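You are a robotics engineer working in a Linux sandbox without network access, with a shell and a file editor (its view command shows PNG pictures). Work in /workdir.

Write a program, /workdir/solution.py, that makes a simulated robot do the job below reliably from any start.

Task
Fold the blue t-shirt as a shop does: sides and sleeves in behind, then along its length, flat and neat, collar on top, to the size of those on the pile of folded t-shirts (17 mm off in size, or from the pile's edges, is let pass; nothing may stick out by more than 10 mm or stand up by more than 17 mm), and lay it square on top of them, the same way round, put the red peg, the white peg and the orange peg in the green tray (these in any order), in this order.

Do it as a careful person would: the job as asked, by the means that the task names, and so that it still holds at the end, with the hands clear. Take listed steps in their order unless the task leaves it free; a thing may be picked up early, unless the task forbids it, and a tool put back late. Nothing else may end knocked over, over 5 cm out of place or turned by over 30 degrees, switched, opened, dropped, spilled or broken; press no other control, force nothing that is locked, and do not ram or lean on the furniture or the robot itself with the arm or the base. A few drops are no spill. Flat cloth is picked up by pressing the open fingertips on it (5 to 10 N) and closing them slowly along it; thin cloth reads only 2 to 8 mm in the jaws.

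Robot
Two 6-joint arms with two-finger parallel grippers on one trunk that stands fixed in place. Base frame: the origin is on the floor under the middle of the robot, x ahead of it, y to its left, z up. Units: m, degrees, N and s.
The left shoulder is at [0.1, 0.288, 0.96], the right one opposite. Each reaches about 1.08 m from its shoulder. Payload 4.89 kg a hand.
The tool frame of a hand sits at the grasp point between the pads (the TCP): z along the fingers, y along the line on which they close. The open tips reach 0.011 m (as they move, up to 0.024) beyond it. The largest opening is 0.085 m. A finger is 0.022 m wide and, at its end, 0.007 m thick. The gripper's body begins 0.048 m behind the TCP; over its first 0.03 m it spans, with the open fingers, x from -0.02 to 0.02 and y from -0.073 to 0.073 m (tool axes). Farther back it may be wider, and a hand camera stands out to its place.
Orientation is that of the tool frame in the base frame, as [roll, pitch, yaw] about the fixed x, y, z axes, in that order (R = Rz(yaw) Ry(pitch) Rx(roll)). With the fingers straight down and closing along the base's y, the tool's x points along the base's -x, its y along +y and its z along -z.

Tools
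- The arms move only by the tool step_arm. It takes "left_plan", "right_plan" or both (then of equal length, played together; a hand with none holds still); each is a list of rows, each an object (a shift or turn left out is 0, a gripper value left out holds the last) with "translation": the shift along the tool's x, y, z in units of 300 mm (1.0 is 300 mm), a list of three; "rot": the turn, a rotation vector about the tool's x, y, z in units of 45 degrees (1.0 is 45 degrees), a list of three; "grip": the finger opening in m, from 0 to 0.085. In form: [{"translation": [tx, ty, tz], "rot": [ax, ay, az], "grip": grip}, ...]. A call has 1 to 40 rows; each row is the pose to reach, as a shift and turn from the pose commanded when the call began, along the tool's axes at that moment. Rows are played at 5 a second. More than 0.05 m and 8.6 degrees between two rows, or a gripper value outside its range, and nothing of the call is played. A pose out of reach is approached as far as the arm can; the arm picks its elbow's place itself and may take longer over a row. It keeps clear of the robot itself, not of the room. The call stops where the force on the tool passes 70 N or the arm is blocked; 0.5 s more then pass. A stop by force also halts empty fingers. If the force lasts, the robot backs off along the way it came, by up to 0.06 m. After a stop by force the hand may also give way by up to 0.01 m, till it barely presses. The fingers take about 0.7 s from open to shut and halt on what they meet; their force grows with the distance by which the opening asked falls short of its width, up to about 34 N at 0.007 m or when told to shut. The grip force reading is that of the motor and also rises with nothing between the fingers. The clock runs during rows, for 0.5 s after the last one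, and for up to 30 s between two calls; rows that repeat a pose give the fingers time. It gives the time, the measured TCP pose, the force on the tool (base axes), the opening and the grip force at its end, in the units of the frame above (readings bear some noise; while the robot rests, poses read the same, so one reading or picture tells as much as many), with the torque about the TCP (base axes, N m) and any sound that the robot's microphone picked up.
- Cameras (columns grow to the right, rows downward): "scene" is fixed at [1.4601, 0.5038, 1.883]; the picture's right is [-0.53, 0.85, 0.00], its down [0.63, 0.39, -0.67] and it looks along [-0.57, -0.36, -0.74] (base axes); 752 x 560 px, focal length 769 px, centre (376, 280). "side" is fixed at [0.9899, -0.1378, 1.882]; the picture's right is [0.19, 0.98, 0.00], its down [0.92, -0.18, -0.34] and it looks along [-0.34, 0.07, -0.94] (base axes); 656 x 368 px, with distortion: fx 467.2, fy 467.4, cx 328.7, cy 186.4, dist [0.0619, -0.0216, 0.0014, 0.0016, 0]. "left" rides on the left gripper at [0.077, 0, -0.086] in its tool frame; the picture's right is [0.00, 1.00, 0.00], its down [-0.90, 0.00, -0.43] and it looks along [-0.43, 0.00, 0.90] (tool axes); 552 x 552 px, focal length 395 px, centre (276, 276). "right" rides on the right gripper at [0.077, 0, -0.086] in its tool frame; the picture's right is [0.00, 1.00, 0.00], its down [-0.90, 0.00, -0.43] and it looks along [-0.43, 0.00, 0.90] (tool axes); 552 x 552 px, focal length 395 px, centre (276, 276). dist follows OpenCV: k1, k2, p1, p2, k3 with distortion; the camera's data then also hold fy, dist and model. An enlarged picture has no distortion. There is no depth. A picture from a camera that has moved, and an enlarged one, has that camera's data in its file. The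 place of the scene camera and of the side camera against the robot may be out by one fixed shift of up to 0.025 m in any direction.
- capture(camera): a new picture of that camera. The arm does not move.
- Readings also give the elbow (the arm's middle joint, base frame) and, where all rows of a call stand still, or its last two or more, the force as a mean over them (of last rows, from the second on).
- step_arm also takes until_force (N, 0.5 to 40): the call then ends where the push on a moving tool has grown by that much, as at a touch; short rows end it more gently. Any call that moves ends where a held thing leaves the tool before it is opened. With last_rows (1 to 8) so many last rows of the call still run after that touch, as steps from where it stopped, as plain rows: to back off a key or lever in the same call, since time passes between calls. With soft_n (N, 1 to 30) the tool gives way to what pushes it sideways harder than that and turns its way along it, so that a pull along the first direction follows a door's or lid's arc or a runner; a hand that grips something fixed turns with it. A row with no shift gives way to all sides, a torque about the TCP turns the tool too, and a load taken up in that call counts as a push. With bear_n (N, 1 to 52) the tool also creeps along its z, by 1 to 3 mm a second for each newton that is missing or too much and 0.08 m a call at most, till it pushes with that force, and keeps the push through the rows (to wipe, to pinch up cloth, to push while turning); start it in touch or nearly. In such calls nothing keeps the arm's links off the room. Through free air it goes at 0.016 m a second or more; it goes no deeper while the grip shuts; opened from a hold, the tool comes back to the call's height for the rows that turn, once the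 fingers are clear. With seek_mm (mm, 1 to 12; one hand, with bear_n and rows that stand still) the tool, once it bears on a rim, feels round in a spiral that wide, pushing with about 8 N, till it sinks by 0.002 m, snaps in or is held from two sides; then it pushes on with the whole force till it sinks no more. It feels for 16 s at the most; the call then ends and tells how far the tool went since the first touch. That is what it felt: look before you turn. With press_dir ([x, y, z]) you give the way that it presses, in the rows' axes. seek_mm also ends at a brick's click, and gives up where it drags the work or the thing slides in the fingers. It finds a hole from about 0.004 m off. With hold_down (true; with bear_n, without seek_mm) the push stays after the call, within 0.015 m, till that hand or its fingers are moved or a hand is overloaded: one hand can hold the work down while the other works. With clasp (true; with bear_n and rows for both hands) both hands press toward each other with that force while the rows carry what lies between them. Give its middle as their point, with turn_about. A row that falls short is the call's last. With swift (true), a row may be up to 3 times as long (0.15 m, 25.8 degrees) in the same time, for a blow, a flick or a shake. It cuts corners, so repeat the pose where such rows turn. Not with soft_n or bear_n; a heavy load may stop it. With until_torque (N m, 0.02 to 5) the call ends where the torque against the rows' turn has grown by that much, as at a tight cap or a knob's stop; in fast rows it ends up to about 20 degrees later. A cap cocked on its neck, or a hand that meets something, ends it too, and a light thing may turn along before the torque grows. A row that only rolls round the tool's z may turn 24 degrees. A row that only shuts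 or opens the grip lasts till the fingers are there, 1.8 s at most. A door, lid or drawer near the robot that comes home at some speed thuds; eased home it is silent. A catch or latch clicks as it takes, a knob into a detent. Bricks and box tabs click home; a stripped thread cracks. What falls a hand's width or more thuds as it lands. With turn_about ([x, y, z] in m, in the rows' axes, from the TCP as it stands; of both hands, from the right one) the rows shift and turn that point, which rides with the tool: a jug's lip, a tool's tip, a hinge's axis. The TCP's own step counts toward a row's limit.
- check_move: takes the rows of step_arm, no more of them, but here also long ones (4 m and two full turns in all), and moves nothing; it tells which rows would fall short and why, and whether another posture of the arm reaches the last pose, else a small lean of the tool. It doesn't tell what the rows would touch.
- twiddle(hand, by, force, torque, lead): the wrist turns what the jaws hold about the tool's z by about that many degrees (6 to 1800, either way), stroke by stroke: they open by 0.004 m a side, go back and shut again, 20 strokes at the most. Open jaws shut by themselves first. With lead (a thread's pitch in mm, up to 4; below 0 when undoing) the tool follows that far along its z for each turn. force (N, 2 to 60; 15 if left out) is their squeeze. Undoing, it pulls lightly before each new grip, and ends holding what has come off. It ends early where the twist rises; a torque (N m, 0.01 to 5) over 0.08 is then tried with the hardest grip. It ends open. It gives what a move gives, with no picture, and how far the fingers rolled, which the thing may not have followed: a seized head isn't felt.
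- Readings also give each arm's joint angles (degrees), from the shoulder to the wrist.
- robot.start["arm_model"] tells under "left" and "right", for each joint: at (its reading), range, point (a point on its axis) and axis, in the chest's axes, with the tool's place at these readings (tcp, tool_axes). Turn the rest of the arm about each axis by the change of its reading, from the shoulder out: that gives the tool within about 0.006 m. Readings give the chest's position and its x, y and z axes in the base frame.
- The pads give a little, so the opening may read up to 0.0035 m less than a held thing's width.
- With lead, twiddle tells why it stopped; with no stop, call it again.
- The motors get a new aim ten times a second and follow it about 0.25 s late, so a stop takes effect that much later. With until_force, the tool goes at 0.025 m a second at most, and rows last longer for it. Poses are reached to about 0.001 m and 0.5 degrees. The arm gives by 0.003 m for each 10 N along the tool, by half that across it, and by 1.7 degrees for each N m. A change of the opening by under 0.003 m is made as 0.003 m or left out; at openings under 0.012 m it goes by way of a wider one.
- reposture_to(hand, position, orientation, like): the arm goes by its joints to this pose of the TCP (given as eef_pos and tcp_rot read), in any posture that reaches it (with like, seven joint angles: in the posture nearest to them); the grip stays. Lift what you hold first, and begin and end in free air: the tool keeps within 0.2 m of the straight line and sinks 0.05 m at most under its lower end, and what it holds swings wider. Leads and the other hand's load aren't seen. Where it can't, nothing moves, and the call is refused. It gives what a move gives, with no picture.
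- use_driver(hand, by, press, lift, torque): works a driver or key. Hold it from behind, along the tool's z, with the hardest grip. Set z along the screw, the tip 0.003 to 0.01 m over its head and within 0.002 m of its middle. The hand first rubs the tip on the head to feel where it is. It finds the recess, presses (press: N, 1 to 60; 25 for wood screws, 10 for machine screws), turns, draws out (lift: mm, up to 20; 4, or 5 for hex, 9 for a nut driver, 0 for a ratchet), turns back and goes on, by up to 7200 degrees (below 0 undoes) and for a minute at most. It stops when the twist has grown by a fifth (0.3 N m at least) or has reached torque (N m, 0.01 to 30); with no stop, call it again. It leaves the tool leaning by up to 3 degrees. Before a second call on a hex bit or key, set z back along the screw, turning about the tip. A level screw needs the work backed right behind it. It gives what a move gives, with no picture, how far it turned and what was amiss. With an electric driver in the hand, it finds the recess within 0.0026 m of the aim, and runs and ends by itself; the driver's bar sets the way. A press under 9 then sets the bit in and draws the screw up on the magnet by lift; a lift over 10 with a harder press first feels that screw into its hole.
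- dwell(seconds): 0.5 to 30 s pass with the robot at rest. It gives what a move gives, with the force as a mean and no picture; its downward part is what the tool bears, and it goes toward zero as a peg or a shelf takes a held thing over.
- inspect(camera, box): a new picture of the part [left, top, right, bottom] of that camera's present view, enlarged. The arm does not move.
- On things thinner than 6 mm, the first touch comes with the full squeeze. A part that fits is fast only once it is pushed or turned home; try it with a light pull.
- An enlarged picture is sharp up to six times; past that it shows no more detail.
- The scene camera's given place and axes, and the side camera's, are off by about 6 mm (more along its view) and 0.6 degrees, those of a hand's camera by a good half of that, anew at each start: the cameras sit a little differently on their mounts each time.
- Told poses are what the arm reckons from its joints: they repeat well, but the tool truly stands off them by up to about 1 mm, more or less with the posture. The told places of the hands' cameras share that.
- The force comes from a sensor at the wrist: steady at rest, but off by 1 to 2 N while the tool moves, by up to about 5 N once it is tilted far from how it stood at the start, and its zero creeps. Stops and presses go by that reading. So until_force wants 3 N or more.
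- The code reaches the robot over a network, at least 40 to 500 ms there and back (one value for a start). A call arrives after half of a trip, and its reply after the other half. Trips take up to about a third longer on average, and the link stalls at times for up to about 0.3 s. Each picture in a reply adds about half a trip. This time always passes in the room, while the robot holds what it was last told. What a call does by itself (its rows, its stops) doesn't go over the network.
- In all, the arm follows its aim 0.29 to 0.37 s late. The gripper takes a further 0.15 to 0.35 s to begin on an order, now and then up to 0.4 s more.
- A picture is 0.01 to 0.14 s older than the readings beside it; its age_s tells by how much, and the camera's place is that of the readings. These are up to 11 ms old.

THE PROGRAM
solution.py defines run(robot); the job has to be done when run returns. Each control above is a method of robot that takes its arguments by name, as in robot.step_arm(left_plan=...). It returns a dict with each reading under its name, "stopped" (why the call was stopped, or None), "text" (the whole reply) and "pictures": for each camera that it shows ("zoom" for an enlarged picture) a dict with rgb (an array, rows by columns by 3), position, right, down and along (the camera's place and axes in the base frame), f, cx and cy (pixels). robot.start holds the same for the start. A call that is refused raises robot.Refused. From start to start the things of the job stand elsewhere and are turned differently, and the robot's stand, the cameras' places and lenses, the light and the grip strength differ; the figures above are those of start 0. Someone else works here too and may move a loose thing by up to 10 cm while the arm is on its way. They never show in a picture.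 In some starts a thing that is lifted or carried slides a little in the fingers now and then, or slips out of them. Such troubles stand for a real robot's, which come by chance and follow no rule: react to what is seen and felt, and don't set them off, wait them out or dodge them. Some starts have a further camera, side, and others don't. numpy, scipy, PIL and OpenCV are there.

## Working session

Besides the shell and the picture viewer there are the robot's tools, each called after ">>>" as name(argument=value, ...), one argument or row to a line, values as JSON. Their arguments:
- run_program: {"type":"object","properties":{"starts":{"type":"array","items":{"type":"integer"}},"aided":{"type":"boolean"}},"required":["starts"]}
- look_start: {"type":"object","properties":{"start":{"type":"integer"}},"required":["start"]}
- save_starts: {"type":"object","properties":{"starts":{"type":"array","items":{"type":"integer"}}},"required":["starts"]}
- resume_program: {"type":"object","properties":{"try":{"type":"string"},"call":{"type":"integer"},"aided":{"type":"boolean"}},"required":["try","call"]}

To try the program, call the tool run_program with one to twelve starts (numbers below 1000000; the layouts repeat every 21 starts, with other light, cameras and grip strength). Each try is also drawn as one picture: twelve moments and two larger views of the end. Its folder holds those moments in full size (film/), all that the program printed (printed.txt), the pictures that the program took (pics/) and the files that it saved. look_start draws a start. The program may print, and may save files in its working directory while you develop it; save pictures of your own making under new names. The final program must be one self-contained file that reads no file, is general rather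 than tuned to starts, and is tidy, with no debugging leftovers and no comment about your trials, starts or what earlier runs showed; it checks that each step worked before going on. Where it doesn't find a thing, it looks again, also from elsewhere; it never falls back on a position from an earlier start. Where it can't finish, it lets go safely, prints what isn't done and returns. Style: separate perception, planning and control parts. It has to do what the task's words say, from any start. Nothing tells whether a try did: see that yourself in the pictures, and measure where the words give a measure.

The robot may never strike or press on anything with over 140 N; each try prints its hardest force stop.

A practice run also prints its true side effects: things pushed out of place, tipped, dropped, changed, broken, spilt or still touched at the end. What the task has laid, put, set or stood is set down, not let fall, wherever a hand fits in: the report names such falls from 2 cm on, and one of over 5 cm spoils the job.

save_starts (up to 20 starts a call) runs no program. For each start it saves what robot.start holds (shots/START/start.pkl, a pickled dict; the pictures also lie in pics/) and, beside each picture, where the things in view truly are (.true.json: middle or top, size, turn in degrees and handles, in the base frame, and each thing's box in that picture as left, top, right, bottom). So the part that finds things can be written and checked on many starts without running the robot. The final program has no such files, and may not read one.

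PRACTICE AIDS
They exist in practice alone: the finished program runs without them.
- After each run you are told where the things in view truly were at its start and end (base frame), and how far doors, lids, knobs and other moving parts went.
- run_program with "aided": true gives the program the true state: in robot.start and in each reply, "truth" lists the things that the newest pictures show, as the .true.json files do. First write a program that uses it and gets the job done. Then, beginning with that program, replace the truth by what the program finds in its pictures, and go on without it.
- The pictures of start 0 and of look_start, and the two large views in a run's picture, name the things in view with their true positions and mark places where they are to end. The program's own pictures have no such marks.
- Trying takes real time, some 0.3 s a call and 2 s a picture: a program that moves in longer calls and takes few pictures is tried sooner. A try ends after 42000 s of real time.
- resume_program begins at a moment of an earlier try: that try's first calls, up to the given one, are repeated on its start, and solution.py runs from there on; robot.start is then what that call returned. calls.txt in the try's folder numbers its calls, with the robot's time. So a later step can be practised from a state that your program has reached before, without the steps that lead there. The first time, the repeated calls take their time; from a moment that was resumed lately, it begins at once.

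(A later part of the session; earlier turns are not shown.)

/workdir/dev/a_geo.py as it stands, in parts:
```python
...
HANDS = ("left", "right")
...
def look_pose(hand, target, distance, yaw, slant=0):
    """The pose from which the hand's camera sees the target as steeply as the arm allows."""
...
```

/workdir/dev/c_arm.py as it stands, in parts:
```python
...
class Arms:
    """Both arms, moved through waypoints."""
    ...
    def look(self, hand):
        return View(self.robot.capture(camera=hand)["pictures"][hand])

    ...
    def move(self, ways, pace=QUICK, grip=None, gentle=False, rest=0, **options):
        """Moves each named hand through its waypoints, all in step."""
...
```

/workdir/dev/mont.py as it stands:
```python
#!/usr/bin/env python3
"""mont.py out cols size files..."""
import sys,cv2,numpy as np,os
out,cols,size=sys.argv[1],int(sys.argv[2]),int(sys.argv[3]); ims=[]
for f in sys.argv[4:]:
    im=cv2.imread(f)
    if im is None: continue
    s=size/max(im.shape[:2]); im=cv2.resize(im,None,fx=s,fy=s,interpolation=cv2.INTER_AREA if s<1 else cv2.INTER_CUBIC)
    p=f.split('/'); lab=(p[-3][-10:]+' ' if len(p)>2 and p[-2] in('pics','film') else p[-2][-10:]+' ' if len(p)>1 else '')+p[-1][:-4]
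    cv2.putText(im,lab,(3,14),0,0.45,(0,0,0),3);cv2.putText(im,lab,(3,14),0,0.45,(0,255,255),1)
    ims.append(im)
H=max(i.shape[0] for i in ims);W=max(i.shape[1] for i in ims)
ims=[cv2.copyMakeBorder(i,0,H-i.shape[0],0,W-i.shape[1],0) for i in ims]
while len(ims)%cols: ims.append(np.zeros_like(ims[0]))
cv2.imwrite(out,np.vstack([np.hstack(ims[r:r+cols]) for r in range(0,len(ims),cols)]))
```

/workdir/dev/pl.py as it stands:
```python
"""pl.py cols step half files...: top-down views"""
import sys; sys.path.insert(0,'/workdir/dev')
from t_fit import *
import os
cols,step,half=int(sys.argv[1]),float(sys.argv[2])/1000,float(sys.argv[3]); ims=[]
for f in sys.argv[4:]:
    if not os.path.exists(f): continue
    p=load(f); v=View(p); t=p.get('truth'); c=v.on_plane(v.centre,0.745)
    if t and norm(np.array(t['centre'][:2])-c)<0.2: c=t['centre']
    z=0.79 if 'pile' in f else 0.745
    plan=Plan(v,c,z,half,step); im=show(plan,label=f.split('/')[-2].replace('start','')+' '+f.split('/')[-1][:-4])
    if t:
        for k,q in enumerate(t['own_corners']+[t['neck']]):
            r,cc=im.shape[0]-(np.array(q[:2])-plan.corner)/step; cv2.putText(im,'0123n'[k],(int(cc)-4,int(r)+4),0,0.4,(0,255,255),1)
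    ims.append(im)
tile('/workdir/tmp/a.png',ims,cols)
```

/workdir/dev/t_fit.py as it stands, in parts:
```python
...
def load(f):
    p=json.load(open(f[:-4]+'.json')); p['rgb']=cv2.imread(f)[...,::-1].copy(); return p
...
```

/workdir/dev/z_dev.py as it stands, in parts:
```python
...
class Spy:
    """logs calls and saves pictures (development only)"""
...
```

View /workdir/tmp/a.png

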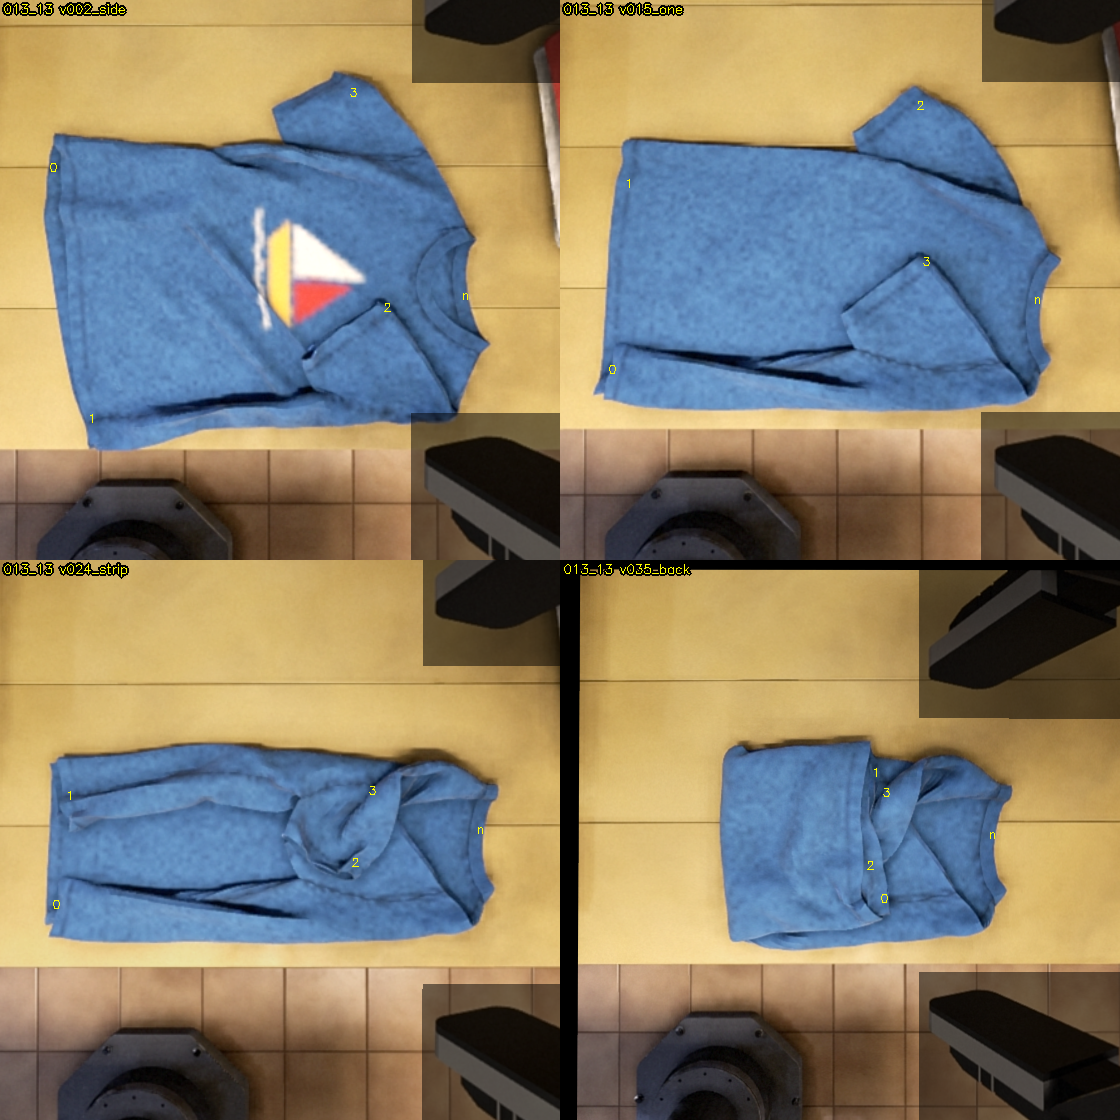

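View /workdir/tmp/b.png

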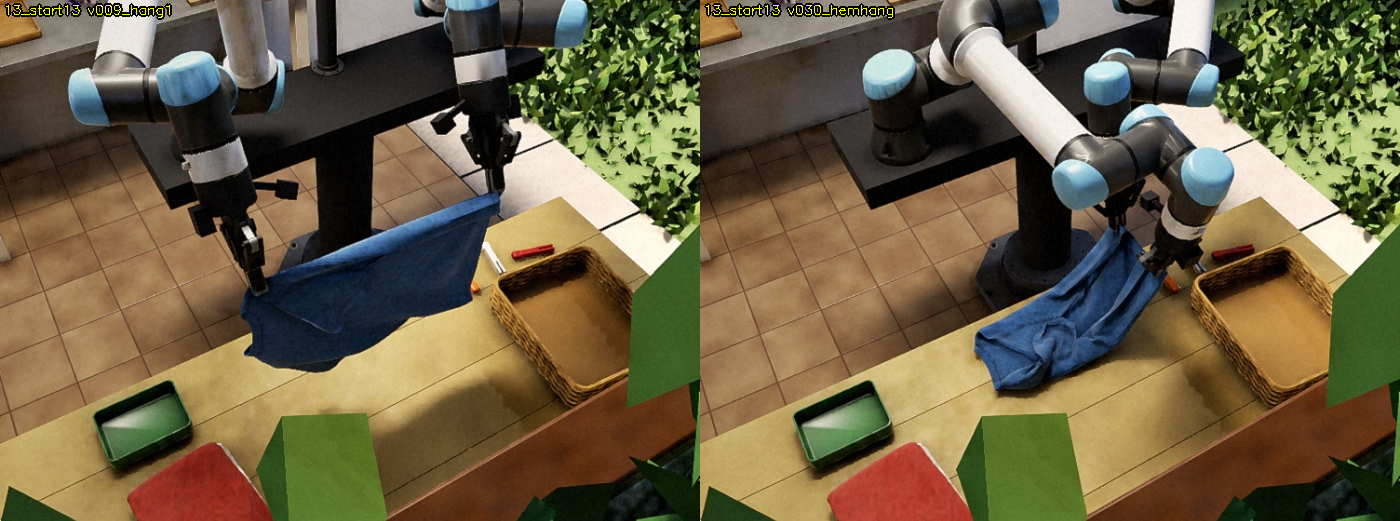

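```bash
cd /workdir; cat > tmp/gap.py <<'E'
import json,glob,numpy as np
for s in range(20):
    T={}
    for f in glob.glob(f'shots/{s}/pics/*.true.json'):
        d=json.load(open(f)); d=d if isinstance(d,list) else d.get('things',d)
        for t in d: T[t['name']]=t
    if s==0:
        for k,v in T.items(): print(v)
    tr=T.get('green tray'); b=T.get('wicker basket'); p=T.get('folded red t-shirt')
    def f(t): 
        if not t: return 'none'
        return '(%.2f %.2f %4.0f)'%(t['centre'][0],t['centre'][1],t.get('yaw',t.get('turn',0)))
    print(s,f(tr),f(p),f(b),[f(T.get(c+' peg')) for c in ('orange','white','red')])
E
python3 tmp/gap.py; which gcc cc g++ clang tcc
```

```text
{'name': 'blue t-shirt', 'centre': [0.955, 0.29, 0.775], 'corners': [[0.916, 0.187, 0.748], [1.046, 0.243, 0.748], [0.973, 0.386, 0.782], [0.857, 0.296, 0.752]], 'top_z': 0.837, 'own_corners': [[1.0, 0.264, 0.747], [0.935, 0.277, 0.747], [0.867, 0.279, 0.747], [1.024, 0.32, 0.747]], 'lies_open': 0.2, 'neck': [0.902, 0.311, 0.768], 'box': [61, 362, 222, 491]}
{'name': 'red peg', 'centre': [0.733, 0.391, 0.748], 'size': [0.096, 0.019, 0.016], 'yaw': -5.0, 'tilt': 0, 'foot_top_z': [0.74, 0.756], 'box': [207, 213, 227, 301]}
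{'name': 'peg dish', 'top': [0.73, -0.54, 0.744], 'size': [0.144, 0.104], 'yaw': -90.0}
{'name': 'white peg', 'centre': [0.71, 0.256, 0.748], 'size': [0.096, 0.019, 0.016], 'yaw': -8.0, 'tilt': 0, 'foot_top_z': [0.74, 0.756], 'box': [69, 190, 96, 281]}
{'name': 'orange peg', 'centre': [0.808, 0.061, 0.748], 'size': [0.096, 0.019, 0.016], 'yaw': 2.0, 'tilt': 0, 'foot_top_z': [0.74, 0.756]}
0 none none none ['(0.81 0.06    2)', '(0.71 0.26   -8)', '(0.73 0.39   -5)']
1 none none none ['(0.67 0.01  -10)', '(0.66 0.08  -20)', '(0.67 0.20  158)']
2 none none none ['(0.69 0.18  -88)', '(0.71 0.35   -2)', '(0.73 0.43  -92)']
3 none none none ['(0.74 0.19 -125)', '(0.70 0.40    3)', '(0.72 0.45   -3)']
4 (0.68 -0.19  -90) none none ['(0.71 0.49 -101)', '(0.67 0.61   17)', '(0.69 0.72   66)']
5 none none (0.87 0.06   -1) ['(0.69 0.00 -102)', '(0.66 0.10   -5)', '(0.69 0.25   32)']
6 none none (0.91 0.11   13) ['(0.64 0.07  117)', '(0.65 0.17   -3)', '(0.65 0.24   92)']
7 none none none ['(0.70 0.10  -42)', '(0.70 0.19   11)', '(0.71 0.32  123)']
8 none none none ['(0.75 -0.12 -115)', '(0.67 0.10  -12)', '(0.65 0.22  -29)']
9 none none (0.91 0.29   -7) ['(0.66 0.11  -89)', '(0.66 0.32    6)', '(0.68 0.41  -71)']
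10 none none none ['(0.71 0.27  -90)', '(0.68 0.38  -22)', '(0.68 0.49   77)']
11 none none none ['(0.72 0.47  -79)', '(0.70 0.54    0)', '(0.71 0.60  -18)']
12 none none none ['(0.78 -0.16   38)', '(0.68 0.12 -101)', '(0.74 0.24   20)']
13 (0.68 -0.79  -90) none (0.90 0.02   -4) ['(0.68 -0.10  159)', '(0.67 -0.01  -12)', '(0.69 0.08   74)']
14 none none none ['(0.74 -0.12 -107)', '(0.65 0.05   11)', '(0.68 0.23   69)']
15 none none none ['(0.74 -0.13    7)', '(0.67 0.16  -82)', '(0.70 0.26   18)']
16 none none none ['(0.65 -0.16  -72)', '(0.65 -0.02  -30)', '(0.67 0.07   26)']
17 none none none ['(0.73 0.08  -49)', '(0.65 0.26   30)', '(0.65 0.40  -11)']
18 none none (0.88 0.42   -9) ['(0.68 0.15 -135)', '(0.65 0.38    8)', '(0.65 0.44  163)']
19 none none none ['(0.65 -0.07   91)', '(0.67 0.01   -6)', '(0.67 0.15  -78)']which: no gcc in (/usr/local/sbin:/usr/local/bin:/usr/sbin:/usr/bin:/sbin:/bin)
which: no cc in (/usr/local/sbin:/usr/local/bin:/usr/sbin:/usr/bin:/sbin:/bin)
which: no g++ in (/usr/local/sbin:/usr/local/bin:/usr/sbin:/usr/bin:/sbin:/bin)
which: no clang in (/usr/local/sbin:/usr/local/bin:/usr/sbin:/usr/bin:/sbin:/bin)
which: no tcc in (/usr/local/sbin:/usr/local/bin:/usr/sbin:/usr/bin:/sbin:/bin)
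```

```bash
cd /workdir; ls runs; ls runs/008_start10 runs/008_start10/pics runs/009_start10 runs/009_start10/pics 2>/dev/null | head -120; ls dev/old
```

```text
002_start1
003_start10
004_start1
004_start10
004_start11
004_start4
005_start1
006_start10
006_start14
006_start15
006_start17
006_start2
006_start8
007_start10
007_start17
007_start18
007_start9
008_start0
008_start10
008_start17
008_start18
008_start2
008_start3
008_start9
009_start9
010_start1
010_start10
010_start11
010_start13
010_start4
010_start5
010_start6
010_start7
011_start13
012_start13
013_start13
runs/008_start10:
calls.txt
film
film.png
log.txt
pics
printed.txt
solution.py
v010_d1_str.json
v010_d1_str.png
v014_d1.json
v014_d1.png
v024_d2_str.json
v024_d2_str.png
v028_d2.json
v028_d2.png
v034_sleeves_hang.json
v034_sleeves_hang.png
v036_sleeves_shaken.json
v036_sleeves_shaken.png
v040_sleeves_flat.json
v040_sleeves_flat.png

runs/008_start10/pics:
000_left.json
000_left.png
000_right.json
000_right.png
000_scene.json
000_scene.png
000_side.json
000_side.png
008_right.json
008_right.png
013_scene.json
013_scene.png
018_left.json
018_left.png
026_right.json
026_right.png
031_scene.json
031_scene.png
036_right.json
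036_right.png
043_scene.json
043_scene.png
045_scene.json
045_scene.png
050_left.json
050_left.png
air.py
base.py
e1.py
e2.py
e3.py
e4.py
e5.py
e6.py
p0.py
tab.py
```

```bash
cd /workdir; python3 dev/pl.py 5 2 0.3 runs/008_start{10,9,0,17,18}/v0*_d1.png runs/008_start{10,9,0,17,18}/v0*_d2.png runs/010_start{1,4,5,6,7}/v0*_d2.png; ls runs/006_start10 runs/007_start10 runs/005_start1 runs/004_start10 | grep png | tr '\n' ' '
```

```text
film.png film.png film.png v005_r0a.png v007_r0a.png v009_r0a.png v011_r0b.png v013_r0c.png v015_r0s.png v019_r1a.png v021_r1a.png v023_r1a.png v025_r1b.png v027_r1c.png v029_r1s.png v033_r2a.png v035_r2a.png v037_r2a.png v039_r2b.png v041_r2c.png v043_r2s.png v046_end.png v047_end.png v048_endl.png film.png v010_str.png v014_diag.png v018_pinched.png v021_w0.24.png v025_flat.png v027_flat.png 
```

View /workdir/tmp/a.png

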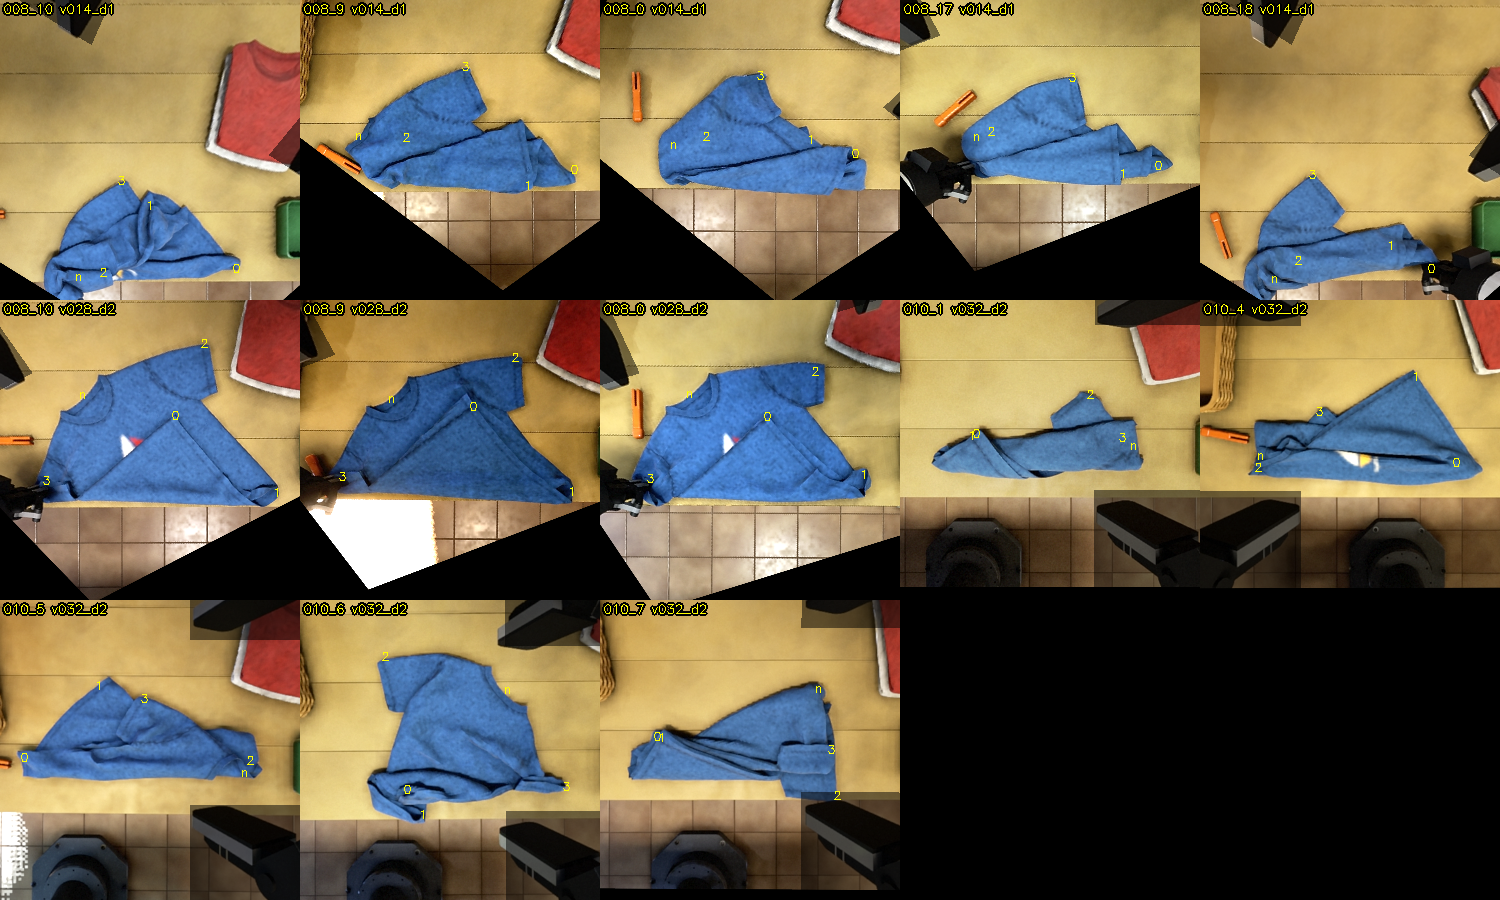

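```bash
cd /workdir; cat dev/old/air.py | head -70; sed -n 1,200p dev/old/e5.py | head -70; python3 dev/mont.py tmp/b.png 5 320 runs/005_start1/v0{05,07,09,11,13,19,21,23,25,27}*.png
```

```text
SIGN={'left':1,'right':-1}
def lowest_ray(cam,axis_xy,top):
    m=blue(cam.rgb); m=cv2.morphologyEx(m.astype(np.uint8),cv2.MORPH_OPEN,np.ones((3,3)))>0
    v,u=np.mgrid[:m.shape[0],:m.shape[1]]
    d=cam.ray(np.stack([u,v],-1)); n=np.r_[axis_xy-cam.pos[:2],0]; dist=np.linalg.norm(n); n/=dist
    X=cam.pos+d*(dist/np.maximum(d@n,1e-3))[...,None]
    m&=(np.linalg.norm(X[...,:2]-axis_xy,axis=-1)<0.2)&(X[...,2]<top+0.05)
    m=largest(m)
    if m.sum()<200: return None
    z=np.where(m,X[...,2],9); sel=z<z.min()+0.004
    k=np.argmin(z); sel&=np.linalg.norm(X-X.reshape(-1,3)[k],axis=-1)<0.03
    return d[sel].mean(0),X[sel].mean(0)
def side_view(h,xy,z,turn,back=0.16):
    head=outward(h,xy)-SIGN[h]*turn
    return P(xy-back*unit(head),z,head,62)
def hold_pose(h,xy,z):
    return P(xy,z,outward(h,xy),np.interp(z,[0.9,1.35],[30,75]))
def regrasp_lowest(b,hold,xy,tag):
    g=OTHER[hold]; zl=0.87
    for it in range(3):
        cam=b.cap(g,f'{tag}a'); r=lowest_ray(cam,xy,b.q[hold][2])
        log('lowest',r and r[1])
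        dz=-0.15 if r is None else zl-r[1][2]
        if abs(dz)<0.04: break
        b.move(**{hold:hold_pose(hold,xy,min(1.5,b.q[hold][2]+dz))},smooth=True,fast=True)
    rays=[(cam.pos,r[0])]
    b.move(**{g:side_view(g,xy,r[1][2]+0.02,0)},fast=True)
    cam=b.cap(g,f'{tag}b'); r=lowest_ray(cam,xy,b.q[hold][2]); rays.append((cam.pos,r[0]))
    X=triangulate(rays); L=b.q[hold][2]-X[2]
    log('lowest 3d',X,'length',L,r[1])
    head=b.q[g][3]; q=P(X,X[2]+0.022,head,62); z=rot(q)[:,2]
    q[:3]-=z*0.004
    pre=q.copy(); pre[:2]-=0.07*unit(head)
    b.move(**{g:[pre,q]},grip={g:0.085})
    b.cap(g,f'{tag}c')
    b.grip(**{g:0})
    b.cap('scene',f'{tag}s')
    return L
def swing_round(b,hold,xy,L,upto):
    """turn the line between the hands: `hold` starts on top"""
    g=OTHER[hold]; ways={hold:[],g:[]}
    for a in np.linspace(0,upto,5)[1:]:
        r=0.42*L; zc=np.interp(a,[0,90,180],[b.q[hold][2]-L/2,1.22,1.2])
        d=np.array([0,SIGN[hold]*np.sin(np.radians(a)),np.cos(np.radians(a))])*r
        c=np.r_[xy,zc]
        ways[hold].append(hold_pose(hold,(c+d)[:2],(c+d)[2])); ways[g].append(hold_pose(g,(c-d)[:2],(c-d)[2]))
    b.move(**ways,smooth=True,fast=True,step=0.08)
def from_basket(b,c,xy):
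    h='left'; head=outward(h,c)
    b.move(left=P(c[:2]-0.03*unit(head),0.9,head,22),right=side_view('right',xy,0.92,40),grip={h:0.04},fast=True)
    b.move(left=P(c[:2]-0.01*unit(head),0.815,head,22))
    b.grip(left=0)
    b.move(left=[P(c[:2]-0.05*unit(head),1.1,head,45),hold_pose(h,(c[:2]+xy)/2,1.28),hold_pose(h,xy,1.3)],smooth=True,fast=True)
def run(robot):
    b=Bot(robot)
    c=np.array(b.truth['blue t-shirt']['centre']); tx,ty=b.truth['peg dish']['top'][:2]
    V={10:3,18:1,17:2,9:3,2:1,3:2,0:3,11:1}[layout(b)]; log('variant',V)
    edge=tx-0.1; yc=ty+0.35
    xy=np.array([edge+0.17,yc])
    def centre(): return np.array(b.truth['blue t-shirt']['centre'])
    def pinch_true(h,X):
        d=centre()[:2]-X[:2]; d/=np.linalg.norm(d)
        pinch(b,**{h:table_pose(h,X[:2]+0.018*d,heading(d)+90)})
    def diag(hold,name):
        g=OTHER[hold]
        b.move(**{g:side_view(g,xy,0.93,0)},fast=True,hold=3)
        b.cap(g); o=own(b); i=int(np.argmin(o[:2,2])); X=o[i]; L=np.linalg.norm(b.pos(hold)-X)-0.02
        air_true(b,g,X)
        e=both(0.86,yc,1.15,50,L/2); s=SIGN[hold]
        b.move(**{hold:[hold_pose(hold,xy+[0.03,s*0.13],b.q[hold][2]-0.04),e[hold]],g:[hold_pose(g,xy+[0.03,-s*0.13],1.0),e[g]]},smooth=True,fast=True,step=0.08)
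        b.cap('scene',name+'_str')
        lay(b,yc,L,0.27,edge)
    def spread(name,W0,drop):
        b.move(**{h:[up(b.q[h],0.12)+[0.05,0,0,0,0,0],both(0.82,yc,1.22,55,W0/2)[h]] for h in HANDS},smooth=True,fast=True,step=0.08)
        W=stretch(b); b.cap('scene',name+'_hang')
        shake(b); b.cap('scene',name+'_shaken')
        lay(b,yc,W-0.005,drop,edge)
        release_look(b,'left',yc,name+'_flat',True)
    from_basket(b,c,xy)
    diag('left','d1')
    if V==1:
        release_look(b,'left',yc,'d1'); o=own(b); pinch_true('left',o[2+np.argmax(o[2:,0])])
        spread('side',0.26,0.40)
    if V==2:
        release_look(b,'right',yc,'d1'); o=own(b); pinch_true('right',o[2+np.argmax(o[2:,0])])
        spread('top',0.2,0.40)
    if V==3:
        release_look(b,'left',yc,'d1',True); o=own(b); j=2+np.argmax(o[2:,0]); pinch_true('left',o[j])
        b.move(left=[up(b.q['left'],0.2),hold_pose('left',xy,1.36)],right=[b.q['right'],side_view('right',xy,0.93,20)],smooth=True,fast=True,grip={'right':0.085})
        diag('left','d2')
        release_look(b,'right',yc,'d2'); o=own(b); pinch_true('right',o[5-j])
        spread('sleeves',0.34,0.40)[ WARN:0@0.010] global loadsave.cpp:275 findDecoder imread_('runs/005_start1/v005*.png'): can't open/read file: check file path/integrity
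[ WARN:0@0.010] global loadsave.cpp:275 findDecoder imread_('runs/005_start1/v007*.png'): can't open/read file: check file path/integrity
[ WARN:0@0.010] global loadsave.cpp:275 findDecoder imread_('runs/005_start1/v009*.png'): can't open/read file: check file path/integrity
[ WARN:0@0.010] global loadsave.cpp:275 findDecoder imread_('runs/005_start1/v011*.png'): can't open/read file: check file path/integrity
[ WARN:0@0.010] global loadsave.cpp:275 findDecoder imread_('runs/005_start1/v013*.png'): can't open/read file: check file path/integrity
[ WARN:0@0.010] global loadsave.cpp:275 findDecoder imread_('runs/005_start1/v019*.png'): can't open/read file: check file path/integrity
[ WARN:0@0.010] global loadsave.cpp:275 findDecoder imread_('runs/005_start1/v021*.png'): can't open/read file: check file path/integrity
[ WARN:0@0.010] global loadsave.cpp:275 findDecoder imread_('runs/005_start1/v023*.png'): can't open/read file: check file path/integrity
[ WARN:0@0.010] global loadsave.cpp:275 findDecoder imread_('runs/005_start1/v025*.png'): can't open/read file: check file path/integrity
[ WARN:0@0.010] global loadsave.cpp:275 findDecoder imread_('runs/005_start1/v027*.png'): can't open/read file: check file path/integrity
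Traceback (most recent call last):
  File "/workdir/dev/mont.py", line 12, in <module>
    H=max(i.shape[0] for i in ims);W=max(i.shape[1] for i in ims)
ValueError: max() iterable argument is empty
```

View /workdir/tmp/b.png

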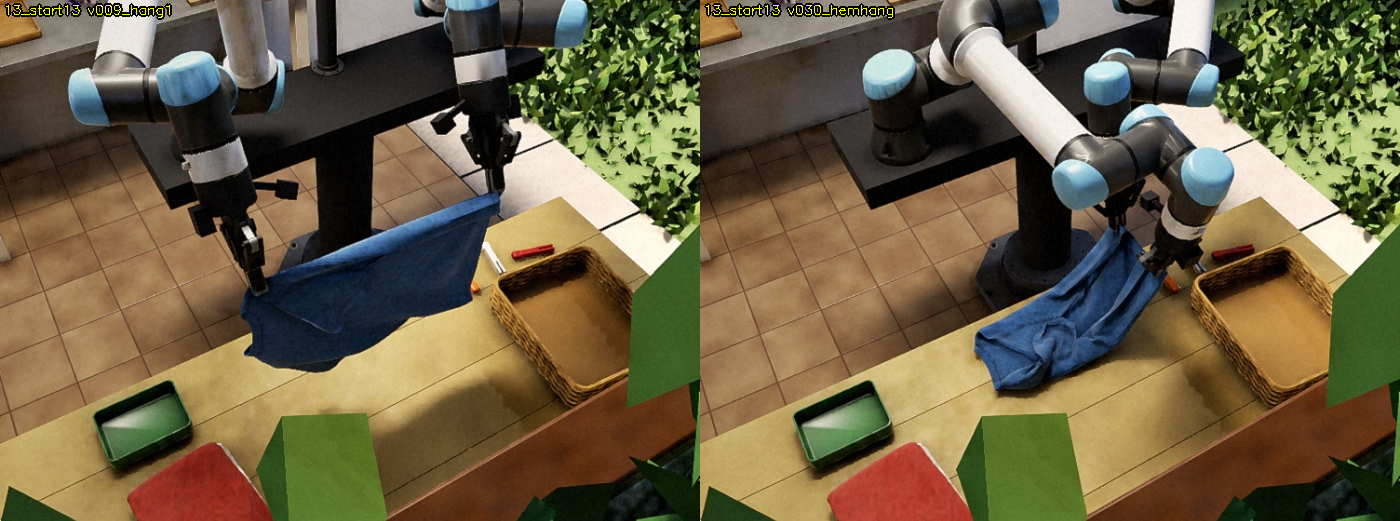

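```bash
cd /workdir; ls runs/*/v*_r0a.png; grep -n "def air_true" -A14 dev/old/*.py | head -30; python3 dev/mont.py tmp/b.png 5 300 runs/008_start{10,9,0,17,18}/pics/008_right.png runs/008_start{10,9,0}/pics/026_right.png runs/008_start{2,3}/pics/008_right.png $(ls runs/*/v005_r0a.png | head -5)
```

```text
runs/006_start10/v005_r0a.png
runs/006_start10/v007_r0a.png
runs/006_start10/v009_r0a.png
runs/006_start14/v005_r0a.png
runs/006_start15/v005_r0a.png
runs/006_start15/v007_r0a.png
runs/006_start17/v005_r0a.png
runs/006_start17/v007_r0a.png
runs/006_start17/v009_r0a.png
runs/006_start2/v005_r0a.png
runs/006_start2/v007_r0a.png
runs/006_start8/v005_r0a.png
runs/006_start8/v007_r0a.png
dev/old/tab.py:42:def air_true(b,g,X):
dev/old/tab.py-43-    head=b.q[g][3]; q=P(X,X[2]+0.018,head,62); pre=q.copy(); pre[:2]-=0.07*unit(head)
dev/old/tab.py-44-    b.move(**{g:[pre,q]},grip={g:0.085}); b.grip(**{g:0})
dev/old/tab.py-45-def release_look(b,h,yc,name,also=False):
dev/old/tab.py-46-    o=OTHER[h]
dev/old/tab.py-47-    b.grip(**({h:0.04,o:0.04} if also else {h:0.04}))
dev/old/tab.py-48-    ways={h:[up(b.q[h],0.08),look_pose(h,[0.8,yc])]}
dev/old/tab.py-49-    if also: ways[o]=[up(b.q[o],0.08),park(o,yc)]
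dev/old/tab.py-50-    b.move(**ways,grip={h:0.085},fast=True)
dev/old/tab.py-51-    return b.cap(h,name)[ WARN:0@0.113] global loadsave.cpp:275 findDecoder imread_('runs/008_start0/pics/026_right.png'): can't open/read file: check file path/integrity
```

View /workdir/tmp/b.png

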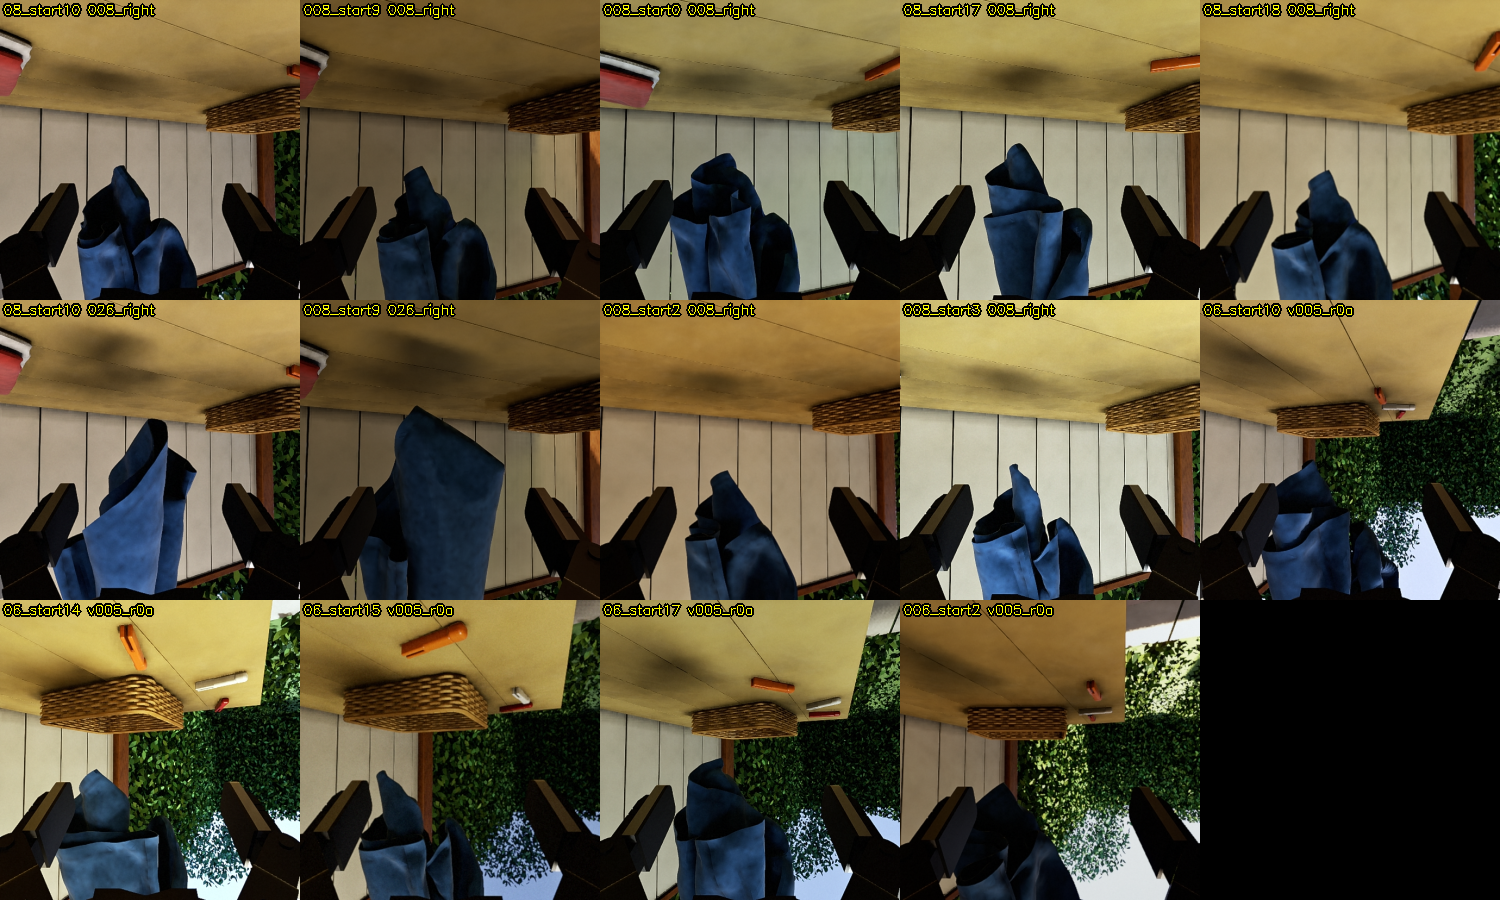

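```bash
cd /workdir
cd dev; cat > e11.py <<'E'

TABLE=0.74
def run(robot):
    a=Arms(Spy(robot))
    for k,ys in enumerate([(0.8,0.0),(0.4,-0.4),(0.0,-0.8)]):
        a.move({h:look_pose(h,[0.82,y,TABLE],0.6,0,15) for h,y in zip(HANDS,ys)})
        for h in HANDS:
            a.robot.tag=f'scan{k}{h[0]}'; a.look(h)
    T=a.robot.truth
    c=T['blue t-shirt']['centre']; t=T['peg dish']['top']; p=[v for k,v in T.items() if 'folded' in k]
    pc=p[0]['centre'] if p else [t[0]+0.23,t[1]+0.08,0.78]
    a.move({'left':look_pose('left',[c[0],c[1],0.8],0.4,0),'right':look_pose('right',[pc[0],pc[1],0.78],0.38,0)})
    a.robot.tag='basket'; a.look('left'); a.robot.tag='pile'; a.look('right')
    w=T['white peg']['centre']
    a.move({'left':look_pose('left',w,0.35,0),'right':look_pose('right',t,0.3,0)})
    a.robot.tag='pegs'; a.look('left'); a.robot.tag='tray'; a.look('right')
    json.dump(T,open('all.json','w'))
E
cat a_geo.py b_see.py c_arm.py z_dev.py e11.py > ../solution.py
```

```text
(no output)
```

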